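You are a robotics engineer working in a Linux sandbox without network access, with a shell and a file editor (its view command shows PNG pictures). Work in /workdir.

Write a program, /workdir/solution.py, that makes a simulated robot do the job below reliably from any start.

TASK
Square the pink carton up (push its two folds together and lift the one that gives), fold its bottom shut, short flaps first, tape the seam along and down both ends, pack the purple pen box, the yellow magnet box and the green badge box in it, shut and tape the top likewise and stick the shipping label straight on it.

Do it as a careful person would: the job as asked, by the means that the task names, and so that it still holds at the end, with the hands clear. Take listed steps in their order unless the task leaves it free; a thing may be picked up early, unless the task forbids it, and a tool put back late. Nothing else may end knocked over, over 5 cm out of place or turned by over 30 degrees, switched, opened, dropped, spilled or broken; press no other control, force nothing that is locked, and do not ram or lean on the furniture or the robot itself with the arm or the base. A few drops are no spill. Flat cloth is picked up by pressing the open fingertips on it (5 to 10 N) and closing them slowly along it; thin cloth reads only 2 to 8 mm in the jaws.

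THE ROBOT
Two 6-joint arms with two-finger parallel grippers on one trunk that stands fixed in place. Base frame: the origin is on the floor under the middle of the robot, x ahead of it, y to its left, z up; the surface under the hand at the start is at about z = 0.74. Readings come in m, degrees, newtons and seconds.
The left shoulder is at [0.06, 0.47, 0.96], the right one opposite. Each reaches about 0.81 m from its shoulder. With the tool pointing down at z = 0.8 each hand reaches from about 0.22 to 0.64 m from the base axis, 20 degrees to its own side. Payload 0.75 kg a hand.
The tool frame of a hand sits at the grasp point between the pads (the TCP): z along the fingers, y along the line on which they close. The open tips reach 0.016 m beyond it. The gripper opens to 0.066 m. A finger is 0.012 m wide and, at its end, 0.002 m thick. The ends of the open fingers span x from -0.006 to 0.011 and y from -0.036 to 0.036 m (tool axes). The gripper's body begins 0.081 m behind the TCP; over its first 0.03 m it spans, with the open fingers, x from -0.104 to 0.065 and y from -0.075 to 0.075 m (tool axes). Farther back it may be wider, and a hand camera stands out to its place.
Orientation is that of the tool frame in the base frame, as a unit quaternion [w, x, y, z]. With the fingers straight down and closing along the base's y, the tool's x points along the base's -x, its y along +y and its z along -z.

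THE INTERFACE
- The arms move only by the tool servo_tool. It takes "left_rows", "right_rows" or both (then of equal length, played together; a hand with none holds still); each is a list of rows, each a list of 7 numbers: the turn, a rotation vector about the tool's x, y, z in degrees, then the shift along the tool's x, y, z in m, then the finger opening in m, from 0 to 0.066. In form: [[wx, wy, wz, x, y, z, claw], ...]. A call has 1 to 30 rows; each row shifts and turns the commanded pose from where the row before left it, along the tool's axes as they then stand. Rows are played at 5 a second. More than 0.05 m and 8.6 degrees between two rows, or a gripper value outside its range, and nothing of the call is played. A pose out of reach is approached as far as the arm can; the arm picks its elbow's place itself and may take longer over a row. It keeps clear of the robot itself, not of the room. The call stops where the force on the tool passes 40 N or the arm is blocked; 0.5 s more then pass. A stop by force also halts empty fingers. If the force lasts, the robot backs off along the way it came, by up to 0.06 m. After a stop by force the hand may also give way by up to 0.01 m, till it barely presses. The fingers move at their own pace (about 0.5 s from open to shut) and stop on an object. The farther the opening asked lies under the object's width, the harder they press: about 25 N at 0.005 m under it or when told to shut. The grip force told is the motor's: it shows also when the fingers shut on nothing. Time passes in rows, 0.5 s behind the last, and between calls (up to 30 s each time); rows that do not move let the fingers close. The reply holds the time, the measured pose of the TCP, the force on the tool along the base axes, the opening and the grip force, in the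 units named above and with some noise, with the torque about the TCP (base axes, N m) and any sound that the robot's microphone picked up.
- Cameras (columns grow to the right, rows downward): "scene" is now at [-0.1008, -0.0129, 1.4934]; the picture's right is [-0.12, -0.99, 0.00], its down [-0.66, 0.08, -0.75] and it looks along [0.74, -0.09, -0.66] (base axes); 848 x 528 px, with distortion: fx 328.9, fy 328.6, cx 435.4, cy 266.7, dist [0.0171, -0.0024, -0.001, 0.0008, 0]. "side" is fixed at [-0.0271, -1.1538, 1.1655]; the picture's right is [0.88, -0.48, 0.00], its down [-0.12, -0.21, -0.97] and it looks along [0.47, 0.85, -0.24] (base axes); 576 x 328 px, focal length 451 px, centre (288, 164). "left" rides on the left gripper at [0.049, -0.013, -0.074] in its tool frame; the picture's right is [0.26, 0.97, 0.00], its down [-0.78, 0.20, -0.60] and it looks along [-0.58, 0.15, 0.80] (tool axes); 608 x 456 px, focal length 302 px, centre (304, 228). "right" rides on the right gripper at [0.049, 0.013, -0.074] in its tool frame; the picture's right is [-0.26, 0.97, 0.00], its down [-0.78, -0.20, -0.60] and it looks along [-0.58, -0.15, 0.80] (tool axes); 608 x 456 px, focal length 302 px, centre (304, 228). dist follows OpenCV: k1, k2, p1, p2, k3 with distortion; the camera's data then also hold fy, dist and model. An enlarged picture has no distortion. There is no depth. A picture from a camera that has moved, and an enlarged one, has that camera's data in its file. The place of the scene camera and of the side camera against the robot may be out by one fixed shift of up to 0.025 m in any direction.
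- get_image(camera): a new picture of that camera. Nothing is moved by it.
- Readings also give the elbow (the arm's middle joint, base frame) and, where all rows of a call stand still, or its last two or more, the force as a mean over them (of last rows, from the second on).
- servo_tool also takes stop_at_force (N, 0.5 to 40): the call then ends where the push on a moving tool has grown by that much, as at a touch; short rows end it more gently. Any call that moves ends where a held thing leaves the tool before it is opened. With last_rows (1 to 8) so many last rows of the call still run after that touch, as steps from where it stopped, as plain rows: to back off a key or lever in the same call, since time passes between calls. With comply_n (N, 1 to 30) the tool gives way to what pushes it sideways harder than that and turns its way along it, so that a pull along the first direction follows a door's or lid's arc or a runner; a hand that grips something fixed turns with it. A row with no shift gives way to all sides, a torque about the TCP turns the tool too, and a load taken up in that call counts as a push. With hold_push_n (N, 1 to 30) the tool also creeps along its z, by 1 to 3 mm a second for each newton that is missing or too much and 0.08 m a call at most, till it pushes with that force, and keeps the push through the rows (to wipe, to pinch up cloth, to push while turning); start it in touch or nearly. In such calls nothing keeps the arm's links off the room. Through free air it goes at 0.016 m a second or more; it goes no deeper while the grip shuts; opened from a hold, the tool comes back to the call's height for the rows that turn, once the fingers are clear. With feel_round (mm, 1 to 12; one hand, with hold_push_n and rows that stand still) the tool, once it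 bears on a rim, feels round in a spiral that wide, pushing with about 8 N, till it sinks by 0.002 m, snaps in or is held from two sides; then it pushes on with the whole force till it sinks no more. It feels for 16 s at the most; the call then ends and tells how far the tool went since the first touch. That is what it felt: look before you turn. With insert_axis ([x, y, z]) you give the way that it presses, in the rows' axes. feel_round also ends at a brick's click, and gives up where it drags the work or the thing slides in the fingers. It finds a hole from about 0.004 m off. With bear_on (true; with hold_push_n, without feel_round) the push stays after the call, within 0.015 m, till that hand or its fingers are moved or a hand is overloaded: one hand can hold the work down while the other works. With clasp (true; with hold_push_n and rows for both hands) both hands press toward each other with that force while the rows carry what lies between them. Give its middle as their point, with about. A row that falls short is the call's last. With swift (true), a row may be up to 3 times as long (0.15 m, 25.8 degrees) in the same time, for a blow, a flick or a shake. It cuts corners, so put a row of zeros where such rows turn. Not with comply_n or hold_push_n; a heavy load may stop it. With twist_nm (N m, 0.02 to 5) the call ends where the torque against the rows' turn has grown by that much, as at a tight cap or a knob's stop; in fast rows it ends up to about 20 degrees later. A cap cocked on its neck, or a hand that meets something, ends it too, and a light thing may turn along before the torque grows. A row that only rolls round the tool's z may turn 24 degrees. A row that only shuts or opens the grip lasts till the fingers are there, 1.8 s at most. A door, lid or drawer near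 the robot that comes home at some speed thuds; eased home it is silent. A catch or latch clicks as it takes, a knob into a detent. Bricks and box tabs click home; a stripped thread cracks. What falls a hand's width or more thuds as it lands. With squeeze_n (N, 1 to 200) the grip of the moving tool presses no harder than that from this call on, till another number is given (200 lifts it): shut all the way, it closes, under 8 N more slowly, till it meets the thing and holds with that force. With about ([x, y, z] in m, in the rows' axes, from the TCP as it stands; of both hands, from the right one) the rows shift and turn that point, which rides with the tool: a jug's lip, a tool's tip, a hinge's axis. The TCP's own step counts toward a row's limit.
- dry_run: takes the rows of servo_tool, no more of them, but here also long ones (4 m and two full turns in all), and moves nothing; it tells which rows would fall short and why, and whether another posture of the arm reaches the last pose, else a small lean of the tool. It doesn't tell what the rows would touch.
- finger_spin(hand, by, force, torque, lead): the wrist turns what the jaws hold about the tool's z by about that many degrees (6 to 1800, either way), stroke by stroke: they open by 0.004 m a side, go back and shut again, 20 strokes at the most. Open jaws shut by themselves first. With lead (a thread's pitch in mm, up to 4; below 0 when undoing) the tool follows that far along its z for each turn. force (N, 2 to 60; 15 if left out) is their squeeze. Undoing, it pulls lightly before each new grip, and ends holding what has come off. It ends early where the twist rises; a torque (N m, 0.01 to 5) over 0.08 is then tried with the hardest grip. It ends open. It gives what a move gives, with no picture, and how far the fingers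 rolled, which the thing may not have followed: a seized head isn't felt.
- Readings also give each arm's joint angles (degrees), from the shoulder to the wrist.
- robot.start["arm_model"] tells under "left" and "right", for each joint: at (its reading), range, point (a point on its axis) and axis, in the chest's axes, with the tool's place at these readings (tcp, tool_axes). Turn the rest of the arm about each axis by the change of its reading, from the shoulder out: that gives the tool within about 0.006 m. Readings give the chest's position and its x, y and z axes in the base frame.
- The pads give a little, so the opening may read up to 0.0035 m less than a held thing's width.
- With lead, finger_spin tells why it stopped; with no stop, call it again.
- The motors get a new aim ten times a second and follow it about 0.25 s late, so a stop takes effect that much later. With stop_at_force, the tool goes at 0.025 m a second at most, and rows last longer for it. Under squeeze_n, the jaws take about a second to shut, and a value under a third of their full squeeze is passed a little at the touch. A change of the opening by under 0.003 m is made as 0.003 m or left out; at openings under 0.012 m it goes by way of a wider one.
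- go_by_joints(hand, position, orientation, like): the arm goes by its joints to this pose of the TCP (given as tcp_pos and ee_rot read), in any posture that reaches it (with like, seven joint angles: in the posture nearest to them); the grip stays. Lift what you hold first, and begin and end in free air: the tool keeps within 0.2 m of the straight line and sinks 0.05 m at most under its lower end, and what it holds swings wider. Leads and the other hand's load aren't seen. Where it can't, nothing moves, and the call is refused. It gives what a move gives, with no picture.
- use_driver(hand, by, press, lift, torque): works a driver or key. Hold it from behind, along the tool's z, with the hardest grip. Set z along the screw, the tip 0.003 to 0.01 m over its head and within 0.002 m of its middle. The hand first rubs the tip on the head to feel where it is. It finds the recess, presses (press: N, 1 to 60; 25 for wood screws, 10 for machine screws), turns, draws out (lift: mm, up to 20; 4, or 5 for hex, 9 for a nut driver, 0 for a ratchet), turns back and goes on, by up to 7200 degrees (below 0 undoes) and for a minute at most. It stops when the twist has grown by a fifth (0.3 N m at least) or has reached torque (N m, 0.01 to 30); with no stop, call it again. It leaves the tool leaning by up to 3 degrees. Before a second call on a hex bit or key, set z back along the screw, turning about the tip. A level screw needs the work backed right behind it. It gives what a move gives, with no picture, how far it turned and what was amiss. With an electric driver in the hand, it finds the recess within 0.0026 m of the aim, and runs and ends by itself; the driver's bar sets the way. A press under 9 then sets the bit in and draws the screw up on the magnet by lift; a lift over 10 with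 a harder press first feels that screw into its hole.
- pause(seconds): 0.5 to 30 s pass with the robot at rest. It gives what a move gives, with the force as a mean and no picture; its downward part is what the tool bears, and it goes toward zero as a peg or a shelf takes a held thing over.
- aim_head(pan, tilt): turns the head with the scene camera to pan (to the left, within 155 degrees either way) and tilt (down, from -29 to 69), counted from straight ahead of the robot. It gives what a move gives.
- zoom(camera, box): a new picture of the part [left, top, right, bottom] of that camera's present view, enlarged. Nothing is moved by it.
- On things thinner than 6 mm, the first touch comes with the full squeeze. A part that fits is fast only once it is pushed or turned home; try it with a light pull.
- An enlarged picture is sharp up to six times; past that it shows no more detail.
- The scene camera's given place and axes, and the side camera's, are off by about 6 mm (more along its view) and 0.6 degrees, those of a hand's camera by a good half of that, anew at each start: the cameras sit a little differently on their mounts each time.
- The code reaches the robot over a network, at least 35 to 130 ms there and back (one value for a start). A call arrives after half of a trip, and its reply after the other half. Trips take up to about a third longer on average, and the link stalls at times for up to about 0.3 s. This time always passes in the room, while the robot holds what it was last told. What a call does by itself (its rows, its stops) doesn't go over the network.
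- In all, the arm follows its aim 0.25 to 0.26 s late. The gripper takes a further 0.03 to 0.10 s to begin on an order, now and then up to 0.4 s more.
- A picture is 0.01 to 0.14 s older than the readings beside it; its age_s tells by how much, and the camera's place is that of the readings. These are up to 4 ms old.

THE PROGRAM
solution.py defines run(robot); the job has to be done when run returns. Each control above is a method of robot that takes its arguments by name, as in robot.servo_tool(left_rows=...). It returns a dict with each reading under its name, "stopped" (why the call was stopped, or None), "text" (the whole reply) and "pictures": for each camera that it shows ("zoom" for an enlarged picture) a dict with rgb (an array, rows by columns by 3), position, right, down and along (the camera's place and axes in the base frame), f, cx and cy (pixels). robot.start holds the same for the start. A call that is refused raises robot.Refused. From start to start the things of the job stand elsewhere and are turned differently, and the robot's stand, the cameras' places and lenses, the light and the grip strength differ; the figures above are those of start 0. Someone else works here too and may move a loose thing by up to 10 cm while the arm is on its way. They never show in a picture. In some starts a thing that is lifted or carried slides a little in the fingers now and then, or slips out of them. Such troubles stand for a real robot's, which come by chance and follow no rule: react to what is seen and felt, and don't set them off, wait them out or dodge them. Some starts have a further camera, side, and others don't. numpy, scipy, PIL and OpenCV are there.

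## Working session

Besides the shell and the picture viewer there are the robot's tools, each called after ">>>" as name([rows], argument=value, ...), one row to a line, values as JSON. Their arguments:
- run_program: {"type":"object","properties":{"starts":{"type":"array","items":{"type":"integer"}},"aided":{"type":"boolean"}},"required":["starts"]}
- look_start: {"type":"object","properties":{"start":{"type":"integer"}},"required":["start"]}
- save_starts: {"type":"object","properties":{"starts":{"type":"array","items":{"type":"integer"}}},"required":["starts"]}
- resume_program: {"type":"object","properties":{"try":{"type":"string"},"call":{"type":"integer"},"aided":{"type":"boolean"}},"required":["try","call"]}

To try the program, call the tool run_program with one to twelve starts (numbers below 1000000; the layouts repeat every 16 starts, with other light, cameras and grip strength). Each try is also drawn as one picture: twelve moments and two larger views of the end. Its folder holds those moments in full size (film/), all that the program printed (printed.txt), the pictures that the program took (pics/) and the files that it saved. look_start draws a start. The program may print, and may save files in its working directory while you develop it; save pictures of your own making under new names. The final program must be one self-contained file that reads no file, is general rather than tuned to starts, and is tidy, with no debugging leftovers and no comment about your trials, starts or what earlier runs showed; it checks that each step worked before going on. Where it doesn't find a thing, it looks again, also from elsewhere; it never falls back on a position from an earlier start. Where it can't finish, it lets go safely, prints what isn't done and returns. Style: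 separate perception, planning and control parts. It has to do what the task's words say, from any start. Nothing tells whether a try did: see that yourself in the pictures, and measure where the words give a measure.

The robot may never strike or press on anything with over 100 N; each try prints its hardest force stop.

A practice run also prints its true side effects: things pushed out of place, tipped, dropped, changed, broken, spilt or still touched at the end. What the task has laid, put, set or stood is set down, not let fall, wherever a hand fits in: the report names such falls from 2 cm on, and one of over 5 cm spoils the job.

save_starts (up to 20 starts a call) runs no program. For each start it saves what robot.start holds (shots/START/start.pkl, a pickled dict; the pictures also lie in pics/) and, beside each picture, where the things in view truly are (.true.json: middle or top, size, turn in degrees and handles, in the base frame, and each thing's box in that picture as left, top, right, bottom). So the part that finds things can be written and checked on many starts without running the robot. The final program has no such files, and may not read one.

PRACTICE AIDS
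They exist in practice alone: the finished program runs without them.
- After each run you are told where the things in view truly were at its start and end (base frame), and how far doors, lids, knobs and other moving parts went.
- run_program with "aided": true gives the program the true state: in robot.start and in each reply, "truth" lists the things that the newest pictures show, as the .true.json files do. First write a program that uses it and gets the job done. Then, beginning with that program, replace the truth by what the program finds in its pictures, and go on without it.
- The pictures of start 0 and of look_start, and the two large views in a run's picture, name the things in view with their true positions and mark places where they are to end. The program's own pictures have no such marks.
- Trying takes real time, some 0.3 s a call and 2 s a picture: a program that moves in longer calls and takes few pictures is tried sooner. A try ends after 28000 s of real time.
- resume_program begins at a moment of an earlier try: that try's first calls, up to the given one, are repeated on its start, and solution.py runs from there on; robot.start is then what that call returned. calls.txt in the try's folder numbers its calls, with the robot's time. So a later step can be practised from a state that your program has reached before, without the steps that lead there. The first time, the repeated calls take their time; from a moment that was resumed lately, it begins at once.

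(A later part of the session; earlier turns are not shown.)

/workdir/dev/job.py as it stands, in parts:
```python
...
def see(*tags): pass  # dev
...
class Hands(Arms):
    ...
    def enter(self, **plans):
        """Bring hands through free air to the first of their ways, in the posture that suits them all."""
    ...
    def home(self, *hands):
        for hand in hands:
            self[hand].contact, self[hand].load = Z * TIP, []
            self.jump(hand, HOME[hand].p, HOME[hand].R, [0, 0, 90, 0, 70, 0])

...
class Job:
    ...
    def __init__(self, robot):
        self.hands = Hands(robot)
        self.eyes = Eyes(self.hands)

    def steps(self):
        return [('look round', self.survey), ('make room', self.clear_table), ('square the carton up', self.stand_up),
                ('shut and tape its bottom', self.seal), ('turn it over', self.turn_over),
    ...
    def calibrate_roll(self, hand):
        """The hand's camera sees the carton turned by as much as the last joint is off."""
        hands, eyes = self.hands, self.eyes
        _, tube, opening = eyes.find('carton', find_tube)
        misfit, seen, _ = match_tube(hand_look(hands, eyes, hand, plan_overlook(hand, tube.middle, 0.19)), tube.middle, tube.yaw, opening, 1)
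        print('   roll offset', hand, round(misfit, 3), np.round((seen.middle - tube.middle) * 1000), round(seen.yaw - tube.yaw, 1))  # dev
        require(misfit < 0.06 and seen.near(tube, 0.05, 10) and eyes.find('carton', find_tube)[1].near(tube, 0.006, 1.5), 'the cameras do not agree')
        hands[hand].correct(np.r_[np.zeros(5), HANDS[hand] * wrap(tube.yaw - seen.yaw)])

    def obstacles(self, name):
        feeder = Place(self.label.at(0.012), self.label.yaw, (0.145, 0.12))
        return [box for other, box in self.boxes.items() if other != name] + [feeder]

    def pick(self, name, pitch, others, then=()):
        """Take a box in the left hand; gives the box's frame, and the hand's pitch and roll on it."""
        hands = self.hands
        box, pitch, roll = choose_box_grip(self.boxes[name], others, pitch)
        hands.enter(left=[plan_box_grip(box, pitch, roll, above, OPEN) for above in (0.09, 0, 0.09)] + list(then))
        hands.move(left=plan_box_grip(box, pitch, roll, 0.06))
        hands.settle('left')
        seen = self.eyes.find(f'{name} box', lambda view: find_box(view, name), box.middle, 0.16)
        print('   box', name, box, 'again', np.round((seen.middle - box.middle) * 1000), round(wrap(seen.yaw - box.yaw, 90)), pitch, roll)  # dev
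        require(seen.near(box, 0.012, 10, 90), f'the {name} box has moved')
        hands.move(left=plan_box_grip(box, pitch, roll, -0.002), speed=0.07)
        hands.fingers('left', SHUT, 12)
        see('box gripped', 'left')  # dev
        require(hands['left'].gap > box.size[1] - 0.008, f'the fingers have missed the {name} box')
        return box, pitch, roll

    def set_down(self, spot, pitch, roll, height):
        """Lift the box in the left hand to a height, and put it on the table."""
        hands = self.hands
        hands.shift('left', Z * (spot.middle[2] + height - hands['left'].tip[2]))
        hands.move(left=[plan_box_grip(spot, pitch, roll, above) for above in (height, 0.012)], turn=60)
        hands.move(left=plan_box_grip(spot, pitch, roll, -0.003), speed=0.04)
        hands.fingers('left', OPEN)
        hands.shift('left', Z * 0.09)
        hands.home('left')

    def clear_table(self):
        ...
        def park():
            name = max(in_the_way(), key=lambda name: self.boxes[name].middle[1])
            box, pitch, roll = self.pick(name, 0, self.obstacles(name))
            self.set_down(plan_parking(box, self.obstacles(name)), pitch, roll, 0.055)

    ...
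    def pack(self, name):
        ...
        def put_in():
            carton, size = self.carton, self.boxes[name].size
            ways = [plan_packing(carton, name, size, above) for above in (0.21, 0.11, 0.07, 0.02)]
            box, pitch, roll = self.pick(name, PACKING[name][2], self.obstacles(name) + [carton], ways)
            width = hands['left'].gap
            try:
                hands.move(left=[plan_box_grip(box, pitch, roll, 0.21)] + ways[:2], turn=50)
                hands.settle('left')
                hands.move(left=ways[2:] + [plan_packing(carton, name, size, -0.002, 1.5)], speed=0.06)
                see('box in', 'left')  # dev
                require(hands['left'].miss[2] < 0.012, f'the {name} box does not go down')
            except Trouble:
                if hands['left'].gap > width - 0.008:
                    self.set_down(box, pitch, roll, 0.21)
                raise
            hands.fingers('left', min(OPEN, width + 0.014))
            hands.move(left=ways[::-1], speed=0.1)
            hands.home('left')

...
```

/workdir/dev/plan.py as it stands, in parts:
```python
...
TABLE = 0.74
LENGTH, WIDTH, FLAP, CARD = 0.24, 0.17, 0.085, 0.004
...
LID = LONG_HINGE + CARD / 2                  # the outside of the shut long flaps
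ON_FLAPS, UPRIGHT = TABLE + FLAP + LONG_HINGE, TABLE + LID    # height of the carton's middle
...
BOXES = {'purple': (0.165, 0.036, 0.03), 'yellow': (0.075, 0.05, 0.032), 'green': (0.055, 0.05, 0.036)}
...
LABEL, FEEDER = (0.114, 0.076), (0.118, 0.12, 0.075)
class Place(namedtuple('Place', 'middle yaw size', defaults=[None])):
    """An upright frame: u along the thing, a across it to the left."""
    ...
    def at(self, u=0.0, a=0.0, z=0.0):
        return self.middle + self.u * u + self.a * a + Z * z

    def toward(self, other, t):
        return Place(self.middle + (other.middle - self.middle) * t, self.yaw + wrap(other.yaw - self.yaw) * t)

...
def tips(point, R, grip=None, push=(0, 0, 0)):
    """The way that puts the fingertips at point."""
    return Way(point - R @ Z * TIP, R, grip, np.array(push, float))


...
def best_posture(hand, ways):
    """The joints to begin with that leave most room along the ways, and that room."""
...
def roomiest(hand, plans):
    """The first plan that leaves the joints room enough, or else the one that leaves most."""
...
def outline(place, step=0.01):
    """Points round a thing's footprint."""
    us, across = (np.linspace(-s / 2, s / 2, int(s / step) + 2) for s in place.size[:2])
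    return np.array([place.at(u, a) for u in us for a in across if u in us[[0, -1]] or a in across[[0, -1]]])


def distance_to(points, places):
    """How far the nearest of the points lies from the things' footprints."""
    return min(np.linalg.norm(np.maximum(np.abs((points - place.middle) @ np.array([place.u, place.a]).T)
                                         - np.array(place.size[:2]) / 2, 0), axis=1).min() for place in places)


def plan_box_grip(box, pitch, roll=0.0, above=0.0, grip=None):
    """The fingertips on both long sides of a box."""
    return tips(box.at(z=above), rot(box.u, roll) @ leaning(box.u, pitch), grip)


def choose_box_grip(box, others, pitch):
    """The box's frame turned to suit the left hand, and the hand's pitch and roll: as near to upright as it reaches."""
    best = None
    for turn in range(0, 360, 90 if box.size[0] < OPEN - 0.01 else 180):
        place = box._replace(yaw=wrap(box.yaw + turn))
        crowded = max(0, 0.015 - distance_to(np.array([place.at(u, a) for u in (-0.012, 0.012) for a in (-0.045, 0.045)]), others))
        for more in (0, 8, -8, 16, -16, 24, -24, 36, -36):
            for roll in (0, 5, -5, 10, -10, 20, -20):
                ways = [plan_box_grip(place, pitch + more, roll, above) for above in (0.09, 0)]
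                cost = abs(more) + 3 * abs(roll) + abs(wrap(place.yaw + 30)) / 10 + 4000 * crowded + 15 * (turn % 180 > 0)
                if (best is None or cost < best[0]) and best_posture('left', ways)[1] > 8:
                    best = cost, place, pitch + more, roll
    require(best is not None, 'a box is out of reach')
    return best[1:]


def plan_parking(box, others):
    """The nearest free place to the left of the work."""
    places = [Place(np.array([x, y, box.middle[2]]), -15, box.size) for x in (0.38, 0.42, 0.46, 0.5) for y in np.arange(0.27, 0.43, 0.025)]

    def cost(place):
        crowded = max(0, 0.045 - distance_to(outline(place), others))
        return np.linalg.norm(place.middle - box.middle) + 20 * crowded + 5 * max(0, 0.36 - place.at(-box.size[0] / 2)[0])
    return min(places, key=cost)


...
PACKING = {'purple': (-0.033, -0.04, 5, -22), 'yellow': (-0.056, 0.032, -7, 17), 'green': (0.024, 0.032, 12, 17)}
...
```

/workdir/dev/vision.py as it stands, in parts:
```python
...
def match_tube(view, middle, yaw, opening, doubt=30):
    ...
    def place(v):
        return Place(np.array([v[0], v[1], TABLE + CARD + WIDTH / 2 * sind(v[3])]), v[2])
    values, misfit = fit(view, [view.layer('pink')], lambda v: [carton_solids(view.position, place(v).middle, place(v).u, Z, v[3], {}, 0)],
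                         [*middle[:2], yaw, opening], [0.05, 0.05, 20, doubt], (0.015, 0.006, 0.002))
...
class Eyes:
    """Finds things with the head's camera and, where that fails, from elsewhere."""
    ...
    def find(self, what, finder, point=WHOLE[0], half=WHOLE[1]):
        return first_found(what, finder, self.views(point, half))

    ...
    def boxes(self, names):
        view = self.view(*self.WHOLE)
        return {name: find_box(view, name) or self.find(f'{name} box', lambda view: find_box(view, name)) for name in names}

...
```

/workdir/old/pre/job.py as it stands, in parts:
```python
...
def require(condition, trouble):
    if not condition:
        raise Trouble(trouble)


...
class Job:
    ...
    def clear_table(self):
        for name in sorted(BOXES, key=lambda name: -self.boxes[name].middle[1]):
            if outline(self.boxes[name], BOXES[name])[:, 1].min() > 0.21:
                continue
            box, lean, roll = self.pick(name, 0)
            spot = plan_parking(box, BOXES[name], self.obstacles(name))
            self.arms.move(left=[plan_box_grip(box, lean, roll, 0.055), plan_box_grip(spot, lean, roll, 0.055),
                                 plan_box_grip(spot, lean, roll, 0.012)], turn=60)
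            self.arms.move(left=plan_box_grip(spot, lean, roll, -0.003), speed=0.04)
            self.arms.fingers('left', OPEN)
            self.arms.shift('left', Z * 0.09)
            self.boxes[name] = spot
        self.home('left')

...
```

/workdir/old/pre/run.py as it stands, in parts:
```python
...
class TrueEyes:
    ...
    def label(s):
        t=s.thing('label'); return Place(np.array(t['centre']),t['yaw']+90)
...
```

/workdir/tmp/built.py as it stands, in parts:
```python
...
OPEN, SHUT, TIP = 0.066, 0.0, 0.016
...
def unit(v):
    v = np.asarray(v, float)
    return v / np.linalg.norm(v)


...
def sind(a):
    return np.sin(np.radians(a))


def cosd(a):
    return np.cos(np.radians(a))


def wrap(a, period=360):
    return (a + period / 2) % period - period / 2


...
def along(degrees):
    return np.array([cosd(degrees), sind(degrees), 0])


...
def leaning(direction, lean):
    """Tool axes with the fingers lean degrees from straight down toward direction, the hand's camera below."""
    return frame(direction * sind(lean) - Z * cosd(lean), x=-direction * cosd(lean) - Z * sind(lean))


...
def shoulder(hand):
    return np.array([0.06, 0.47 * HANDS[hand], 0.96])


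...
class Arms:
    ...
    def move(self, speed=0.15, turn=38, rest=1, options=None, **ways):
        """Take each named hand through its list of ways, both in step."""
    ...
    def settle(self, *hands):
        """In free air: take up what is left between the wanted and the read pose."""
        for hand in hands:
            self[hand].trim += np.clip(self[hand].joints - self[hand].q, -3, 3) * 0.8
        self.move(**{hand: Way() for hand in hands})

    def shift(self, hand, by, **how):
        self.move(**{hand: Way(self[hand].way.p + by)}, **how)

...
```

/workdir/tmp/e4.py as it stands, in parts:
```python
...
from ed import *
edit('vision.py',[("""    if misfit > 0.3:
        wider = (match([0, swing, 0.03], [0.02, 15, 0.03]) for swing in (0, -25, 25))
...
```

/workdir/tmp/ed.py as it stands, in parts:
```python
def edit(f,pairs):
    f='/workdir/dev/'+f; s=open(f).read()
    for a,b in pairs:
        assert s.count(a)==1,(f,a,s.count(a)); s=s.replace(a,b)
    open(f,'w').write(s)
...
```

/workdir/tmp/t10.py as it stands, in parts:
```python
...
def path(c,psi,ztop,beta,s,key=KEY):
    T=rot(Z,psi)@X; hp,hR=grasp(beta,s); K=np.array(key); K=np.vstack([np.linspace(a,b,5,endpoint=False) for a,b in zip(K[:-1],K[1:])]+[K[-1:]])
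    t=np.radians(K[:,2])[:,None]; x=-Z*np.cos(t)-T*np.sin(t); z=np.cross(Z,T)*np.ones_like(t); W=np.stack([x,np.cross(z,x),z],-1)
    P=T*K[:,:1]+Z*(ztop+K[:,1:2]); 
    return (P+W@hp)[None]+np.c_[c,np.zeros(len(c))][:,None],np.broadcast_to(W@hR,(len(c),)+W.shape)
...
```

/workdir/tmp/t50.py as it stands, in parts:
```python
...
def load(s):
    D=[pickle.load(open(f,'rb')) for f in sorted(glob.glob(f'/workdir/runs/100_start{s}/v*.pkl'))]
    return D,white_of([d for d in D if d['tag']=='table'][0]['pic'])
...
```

View /workdir/tmp/s.png

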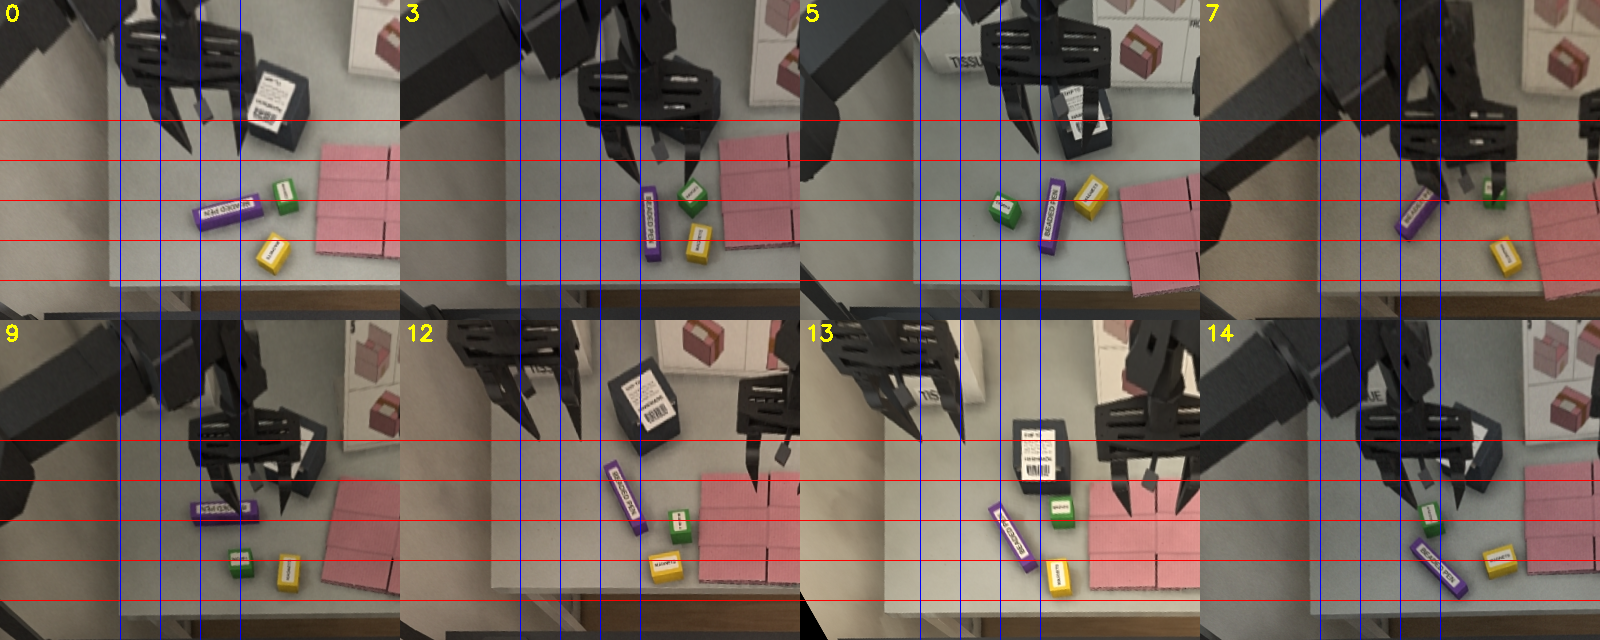

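```bash
cd /workdir; dev/snap.sh; grep -n "HAND_SHAPE\|distance_to\|outline(" dev/*.py | grep -v "^dev/run\|^dev/lab" | cut -c1-170; cat > tmp/e1.py <<'E'
import sys; sys.path.insert(0,'tmp')
from ed import edit
edit('plan.py',[
('''def distance_to(points, places):
    """How far the nearest of the points lies from the things' footprints."""
    return min(np.linalg.norm(np.maximum(np.abs((points - place.middle) @ np.array([place.u, place.a]).T)
                                         - np.array(place.size[:2]) / 2, 0), axis=1).min() for place in places)
''','''def distance_to(points, places):
    """How far the nearest of the points lies outside the things; one whose size has no height reaches up without end."""
    def outside(place):
        past = np.abs((points - place.middle) @ np.array([place.u, place.a, Z][:len(place.size)]).T) - np.array(place.size) / 2
        return np.linalg.norm(np.maximum(past, 0), axis=1) + np.minimum(past.max(1), 0)
    return min(outside(place).min() for place in places)


def hand_room(way, places):
    """How far the fingers' outsides and the gripper's body keep from the things."""
    fingers = [[0.003 + x * (0.007 + 0.2 * back), y * (way.grip / 2 + 0.003 + 0.35 * back), TIP - back]
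               for back in np.arange(0, 0.1, 0.008) for x in (-1, 1) for y in (-1, 1)]
    body = list(product((-0.104, -0.05, 0, 0.065), (-0.075, 0, 0.075), (-0.081, -0.11)))
    return distance_to(way.p + np.array(fingers + body) @ way.R.T, places)
'''),
('''def choose_box_grip(box, others, pitch):
    """The box's frame turned to suit the left hand, and the hand's pitch and roll: as near to upright as it reaches."""
    best = None
    for turn in range(0, 360, 90 if box.size[0] < OPEN - 0.01 else 180):
        place = box._replace(yaw=wrap(box.yaw + turn))
        crowded = max(0, 0.015 - distance_to(np.array([place.at(u, a) for u in (-0.012, 0.012) for a in (-0.045, 0.045)]), others))
        for more in (0, 8, -8, 16, -16, 24, -24, 36, -36):
            for roll in (0, 5, -5, 10, -10, 20, -20):
                ways = [plan_box_grip(place, pitch + more, roll, above) for above in (0.09, 0)]
                cost = abs(more) + 3 * abs(roll) + abs(wrap(place.yaw + 30)) / 10 + 4000 * crowded + 15 * (turn % 180 > 0)
                if (best is None or cost < best[0]) and best_posture('left', ways)[1] > 8:
                    best = cost, place, pitch + more, roll
    require(best is not None, 'a box is out of reach')
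    return best[1:]


def plan_parking(box, others):
    """The nearest free place to the left of the work."""
    places = [Place(np.array([x, y, box.middle[2]]), -15, box.size) for x in (0.38, 0.42, 0.46, 0.5) for y in np.arange(0.27, 0.43, 0.025)]

    def cost(place):
        crowded = max(0, 0.045 - distance_to(outline(place), others))
        return np.linalg.norm(place.middle - box.middle) + 20 * crowded + 5 * max(0, 0.36 - place.at(-box.size[0] / 2)[0])
    return min(places, key=cost)
''','''def box_opening(box):
    return min(OPEN, box.size[1] + 0.02)


def choose_box_grip(box, others, pitch):
    """The box's frame turned to suit the left hand, the hand's pitch and roll, as near to upright as may be, and the room it has."""
    options = []
    for turn, more, roll in product(range(0, 360, 90 if box.size[0] < OPEN - 0.01 else 180),
                                    (0, 8, -8, 16, -16, 24, -24, 36, -36), (0, 5, -5, 10, -10, 20, -20)):
        place = box._replace(yaw=wrap(box.yaw + turn))
        room = hand_room(plan_box_grip(place, pitch + more, roll, 0, box_opening(box)), others)
        cost = abs(more) + 3 * abs(roll) + abs(wrap(place.yaw + 30)) / 10 + 2500 * max(0, 0.008 - room) + 15 * (turn % 180 > 0)
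        options.append((cost, (place, pitch + more, roll), room))
    for _, grip, room in sorted(options, key=lambda option: option[0]):
        if best_posture('left', [plan_box_grip(*grip, above) for above in (0.09, 0)])[1] > 8:
            return grip, room
    return None, -np.inf


def place_cost(box, place, others):
    """A place for a box is to be near, free all round, and neither at the table's edge nor at the end of the arm's reach."""
    return (np.linalg.norm(place.middle - box.middle) + 20 * max(0, 0.045 - distance_to(outline(place), others))
            + 20 * max(0, 0.355 - outline(place)[:, 0].min()) + 10 * max(0, np.linalg.norm((place.middle - shoulder('left'))[:2]) - 0.55))


def plan_parking(box, others):
    """The best place to the left of the work."""
    places = [Place(np.array([x, y, box.middle[2]]), -15, box.size) for x in np.arange(0.38, 0.6, 0.02) for y in np.arange(0.27, 0.43, 0.025)]
    return min(places, key=lambda place: place_cost(box, place, others))


def plan_box_drag(box, others):
    """The left fingertips come down on a box that is hemmed in, and draw it along a free way to a better place."""
    def cost(goal):
        least = min(distance_to(outline(box.toward(goal, t)), others) for t in (0.2, 0.4, 0.7, 1))
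        return place_cost(box, goal, others) + 200 * max(0, min(0.008, distance_to(outline(box), others)) - least)

    def ways(toward, lean):
        def on(place, above, push=(0, 0, 0)):
            return tips(place.at(z=box.size[2] / 2 + above), leaning(along(toward), lean), 0.018, push)
        pull = 2.5 * unit(goal.middle - box.middle) - Z * 7
        return [on(box, 0.09), on(box, 0.015), on(box, 0, -Z * 7), on(box.toward(goal, 0.15), 0, pull), on(goal, 0, pull),
                on(goal, 0, -Z * 5), on(goal, 0.003), on(goal, 0.09)]

    goal = min((box._replace(middle=box.middle + along(toward) * far) for toward in range(0, 360, 15) for far in (0.03, 0.05, 0.08, 0.11)), key=cost)
    plans = [ways(box.yaw + swing, lean) for lean in (0, 12, 24, 36) for swing in range(0, 360, 45)]
    return roomiest('left', sorted(plans, key=lambda plan: -min(0.01, *(hand_room(way, others) for way in plan[2:5]))))
'''),
])
edit('vision.py',[
('''        return Place(np.array([v[0], v[1], TABLE + CARD + WIDTH / 2 * sind(v[3])]), v[2])
''','''        size = (LENGTH + WIDTH * abs(cosd(v[3])), 2 * (LID + FLAP), 2 * CARD + WIDTH * sind(v[3]))
        return Place(np.array([v[0], v[1], TABLE + size[2] / 2]), v[2], size)
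''')])
edit('job.py',[
('''        self.eyes = Eyes(self.hands)

''','''        self.eyes = Eyes(self.hands)
        self.carton, self.misses = None, 0

'''),
('''        _, tube, opening = eyes.find('carton', find_tube)
        misfit, seen''','''        _, tube, opening = eyes.find('carton', find_tube)
        self.tube = tube
        misfit, seen'''),
('''        feeder = Place(self.label.at(0.012), self.label.yaw, (0.145, 0.12))
        return [box for other, box in self.boxes.items() if other != name] + [feeder]

    def pick(self, name, pitch, others, then=()):
        """Take a box in the left hand; gives the box's frame, and the hand's pitch and roll on it."""
        hands = self.hands
        box, pitch, roll = choose_box_grip(self.boxes[name], others, pitch)
        hands.enter(left=[plan_box_grip(box, pitch, roll, above, OPEN) for above in (0.09, 0, 0.09)] + list(then))
''','''        feeder = Place(self.label.at(0.015, 0, -FEEDER[2] / 2), self.label.yaw, FEEDER)
        return [box for other, box in self.boxes.items() if other != name] + [feeder, self.carton or self.tube]

    def free_grip(self, name, pitch):
        """A grip on a box, which is first drawn clear where the hand has no room round it; after a miss it wants more room."""
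        hands, others = self.hands, self.obstacles(name)
        for drags_left in (2, 1, 0):
            grip, room = choose_box_grip(self.boxes[name], others, pitch)
            print('   room', name, self.boxes[name], round(max(room, -1) * 1000), grip and grip[1:])  # dev
            if room > 0.012 * self.misses or not drags_left:
                require(grip, f'the {name} box is out of reach')
                return grip
            ways = plan_box_drag(self.boxes[name], others)
            hands.enter(left=ways)
            hands.move(left=ways[1])
            hands.settle('left')
            hands.move(left=ways[2:-1], speed=0.05)
            see('box drawn', 'left')  # dev
            hands.move(left=ways[-1])
            hands.home('left')
            self.boxes.update(self.eyes.boxes([name]))

    def pick(self, name, pitch, then=()):
        """Take a box in the left hand; gives the box's frame, and the hand's pitch and roll on it."""
        hands = self.hands
        box, pitch, roll = self.free_grip(name, pitch)
        hands.enter(left=[plan_box_grip(box, pitch, roll, above, box_opening(box)) for above in (0.09, 0, 0.09)] + list(then))
'''),
('''        hands.move(left=plan_box_grip(box, pitch, roll, -0.002), speed=0.07)
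''','''        self.misses += 1
        hands.move(left=plan_box_grip(box, pitch, roll, -0.002), speed=0.07)
'''),
('''f'the fingers have missed the {name} box')
        return box''','''f'the fingers have missed the {name} box')
        self.misses = 0
        return box'''),
('''        hands.fingers('left', OPEN)
        hands.shift('left', Z * 0.09)''','''        hands.fingers('left', box_opening(spot))
        hands.shift('left', Z * 0.09)'''),
('''self.pick(name, 0, self.obstacles(name))''','''self.pick(name, 0)'''),
('''self.pick(name, PACKING[name][2], self.obstacles(name) + [carton], ways)''','''self.pick(name, PACKING[name][2], ways)'''),
])
E
python3 tmp/e1.py; grep -n "FEEDER" dev/*.py | cut -c1-150; cat tmp/ed.py
```

```text
dev/job.py:375:            return [name for name, box in self.boxes.items() if outline(box)[:, 1].min() < 0.21]
dev/plan.py:12:HAND_SHAPE = np.array([[0, s * 0.036, TIP] for s in (-1, 1)] + [[0, s * 0.076, -0.08] for s in (-1, 1)] + [[0.064, 0, -0.07], [-0.104, 0, -0.09]])
dev/plan.py:170:def outline(place, step=0.01):
dev/plan.py:176:def distance_to(points, places):
dev/plan.py:192:        crowded = max(0, 0.015 - distance_to(np.array([place.at(u, a) for u in (-0.012, 0.012) for a in (-0.045, 0.045)]), others))
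dev/plan.py:208:        crowded = max(0, 0.045 - distance_to(outline(place), others))
dev/plan.py:469:        grip = Way(point + Z * max(0, TABLE + 0.004 - (point + HAND_SHAPE @ R.T)[:, 2].min()), R, None, np.zeros(3))
dev/plan.py:477:        low = [point for point in grip.p + HAND_SHAPE @ grip.R.T if point[2] < carton.middle[2] + LID + FLAP / 2]
dev/plan.py:478:        if distance_to(np.array(low), [carton]) > 0.005 and best_posture('right', in_a_row(plan))[1] > room:
dev/job.py:345:        feeder = Place(self.label.at(0.015, 0, -FEEDER[2] / 2), self.label.yaw, FEEDER)
dev/plan.py:13:LABEL, FEEDER = (0.114, 0.076), (0.118, 0.12, 0.075)
dev/vision.py:276:    return find_label(view, feeder, TABLE + FEEDER[2])
def edit(f,pairs):
    f='/workdir/dev/'+f; s=open(f).read()
    for a,b in pairs:
        assert s.count(a)==1,(f,a,s.count(a)); s=s.replace(a,b)
    open(f,'w').write(s)
def swap(f,first,nxt,new):
    f='/workdir/dev/'+f; s=open(f).read(); a=s.index(first); b=s.index(nxt,a+1)
    open(f,'w').write(s[:a]+new+s[b:])
```

```bash
cd /workdir; cat > tmp/e2.py <<'E'
import sys; sys.path.insert(0,'tmp')
from ed import edit
edit('plan.py',[
("LABEL, FEEDER = (0.114, 0.076), (0.118, 0.12, 0.075)","LABEL, FEEDER = (0.114, 0.076), (0.145, 0.12, 0.075)    # the feeder with the label's end that stands out"),
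("        return Place(self.middle + (other.middle - self.middle) * t, self.yaw + wrap(other.yaw - self.yaw) * t)",
 "        return Place(self.middle + (other.middle - self.middle) * t, self.yaw + wrap(other.yaw - self.yaw) * t, self.size)"),
])
edit('job.py',[("self.label.at(0.015, 0, -FEEDER[2] / 2)","self.label.at(0.012, 0, -FEEDER[2] / 2)")])
E
python3 tmp/e2.py; cat > tmp/park.py <<'E'
import sys,pickle,time; sys.path.insert(0,'/workdir/dev')
from plan import *
L=pickle.load(open('/workdir/tmp/layouts.pkl','rb'))
def scene(s):
    d=L[s]; boxes={n:Place(np.array(d[n][0]),wrap(d[n][1],180),BOXES[n]) for n in BOXES}
    lab=Place(np.array(d['shipping'][0]),wrap(d['shipping'][1]+90,180)); feeder=Place(lab.at(0.012,0,-FEEDER[2]/2),lab.yaw,FEEDER)
    p=d.get('pink',([0.47,-0.11,0],-90)); f=Place(np.r_[p[0][:2],TABLE+0.004],p[1]); flat=Place(f.at(WIDTH/2),p[1],(LENGTH+WIDTH,2*(LID+FLAP),0.008))
    return boxes,feeder,flat
def play(boxes,feeder,flat,tag):
    out=[]
    for _ in range(9):
        way=[n for n,b in boxes.items() if outline(b)[:,1].min()<0.21]
        if not way: break
        n=max(way,key=lambda n:boxes[n].middle[1]); others=[b for k,b in boxes.items() if k!=n]+[feeder,flat]
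        for left in (2,1,0):
            g,room=choose_box_grip(boxes[n],others,0)
            if room>0 or not left: break
            w=plan_box_drag(boxes[n],others); by=w[4].p-w[2].p
            out.append(f'DRAG {n[0]} room {max(room,-1)*1000:.0f} by {np.round(by[:2]*1000)} hand {min(hand_room(x,others) for x in w[2:5])*1000:.0f} joints {best_posture("left",w)[1]:.0f}')
            boxes[n]=boxes[n]._replace(middle=boxes[n].middle+by)
        if g is None: out.append('OUT OF REACH'); break
        spot=plan_parking(g[0],others); boxes[n]=spot
        out.append(f'{n[0]} room {room*1000:.0f} {g[1:]} -> {np.round(spot.middle[:2],2)} gap {distance_to(outline(spot),others)*1000:.0f}')
    c=Place(np.array([0.385,0.015,UPRIGHT]),-20,(LENGTH+2*CARD,WIDTH+2*CARD)); pk=[]
    for n in list(BOXES):
        g,room=choose_box_grip(boxes[n],[b for k,b in boxes.items() if k!=n]+[feeder,c],PACKING[n][2]); del boxes[n]
        pk.append(f'{n[0]}{max(room,-1)*1000:.0f}{g and g[1:]}')
    print(tag,' | '.join(out),'|| pack',' '.join(pk))
if __name__=='__main__':
    for s in range(16): play(*scene(s),s)
    b,f,fl=scene(4); b['purple']=b['purple']._replace(middle=np.array([0.596,0.192,0.755])); t=time.time(); play(b,f,fl,116); print(time.time()-t)
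E
python3 tmp/park.py
```

```text
0 p room 62 (0, 0) -> [0.44 0.27] gap 112 | y room 69 (0, 0) -> [0.42 0.37] gap 48 | g room 40 (0, 0) -> [0.54 0.35] gap 55 || pack p28(5, 0) y64(-7, 0) g87(12, 0)
1 p room 5 (16, 0) -> [0.52 0.35] gap 48 | y room 64 (0, 0) -> [0.4  0.27] gap 61 || pack p34(5, 0) y54(-7, 0) g53(12, 0)
2 p room 36 (0, 0) -> [0.52 0.3 ] gap 62 | y room 48 (0, 0) -> [0.4  0.42] gap 55 | g room 18 (0, 0) -> [0.58 0.37] gap 45 || pack p24(5, 0) y77(-7, 0) g106(12, 0)
3 p room 50 (0, 0) -> [0.44 0.27] gap 131 | g room 32 (0, 0) -> [0.5  0.35] gap 45 | y room 26 (0, 0) -> [0.4 0.4] gap 45 || pack p24(5, 0) y64(-7, 0) g125(12, 0)
4 p room 32 (0, 0) -> [0.5  0.27] gap 73 | g room 37 (0, 0) -> [0.56 0.35] gap 45 | y room 76 (0, 0) -> [0.4 0.4] gap 53 || pack p24(5, 0) y68(-7, 0) g112(12, 0)
5 p room 32 (0, 0) -> [0.52 0.37] gap 45 | y room 26 (0, 0) -> [0.56 0.27] gap 43 || pack p31(5, 0) y25(-7, 0) g103(12, 0)
6 p room 30 (0, 0) -> [0.48 0.37] gap 49 | g room 63 (0, 0) -> [0.58 0.27] gap 30 || pack p39(5, 0) y25(-7, 0) g26(12, 0)
7 p room 37 (0, 0) -> [0.46 0.27] gap 47 | g room 42 (8, 0) -> [0.52 0.35] gap 45 | y room 40 (0, 0) -> [0.4 0.4] gap 62 || pack p24(5, 0) y64(-7, 0) g82(12, 0)
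8 y room 34 (0, 0) -> [0.56 0.27] gap 88 | p room 80 (0, 0) -> [0.44 0.4 ] gap 55 | g room 16 (16, 0) -> [0.44 0.27] gap 51 || pack p55(5, 0) y29(-7, 0) g87(12, 0)
9 p room 37 (0, 0) -> [0.54 0.27] gap 51 | g room 52 (0, 0) -> [0.4  0.35] gap 45 | y room 44 (0, 0) -> [0.52 0.37] gap 45 || pack p28(5, 0) y70(-7, 0) g149(12, 0)
10 p room 10 (0, 0) -> [0.46 0.35] gap 49 | y room 36 (0, 0) -> [0.52 0.42] gap 45 || pack p25(5, 0) y74(-7, 0) g55(12, 0)
11 p room 24 (0, 0) -> [0.48 0.27] gap 63 | g room 40 (0, 0) -> [0.54 0.35] gap 45 | y room 54 (0, 0) -> [0.4 0.4] gap 57 || pack p24(5, 0) y64(-7, 0) g84(12, 0)
12 p room 37 (0, 0) -> [0.52 0.27] gap 51 | y room 26 (0, 0) -> [0.4 0.4] gap 55 | g room 13 (0, 0) -> [0.58 0.35] gap 45 || pack p24(5, 0) y77(-7, 0) g75(12, 0)
13 p room 37 (0, 0) -> [0.46 0.32] gap 51 | y room 35 (0, 0) -> [0.44 0.42] gap 48 | g room 12 (0, 0) -> [0.56 0.4 ] gap 55 || pack p28(5, 0) y64(-7, 0) g93(12, 0)
14 g room 26 (0, 0) -> [0.54 0.27] gap 51 | p room 69 (0, 0) -> [0.44 0.4 ] gap 55 | y room 53 (0, 0) -> [0.4  0.27] gap 70 || pack p65(5, 0) y65(-7, 0) g60(12, 0)
15 p room 37 (0, 0) -> [0.46 0.27] gap 51 | y room 24 (0, 0) -> [0.44 0.37] gap 48 | g room 11 (8, 0) -> [0.56 0.35] gap 55 || pack p28(5, 0) y64(-7, 0) g93(12, 0)
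116 DRAG p room -15 by [-40.  69.] hand 11 joints 15 | p room 46 (0, 0) -> [0.56 0.27] gap 75 | g room 37 (0, 0) -> [0.4  0.27] gap 45 | y room 76 (0, 0) -> [0.4  0.37] gap 47 || pack p49(5, 0) y27(-7, 0) g78(12, 0)
1.3297255039215088
```

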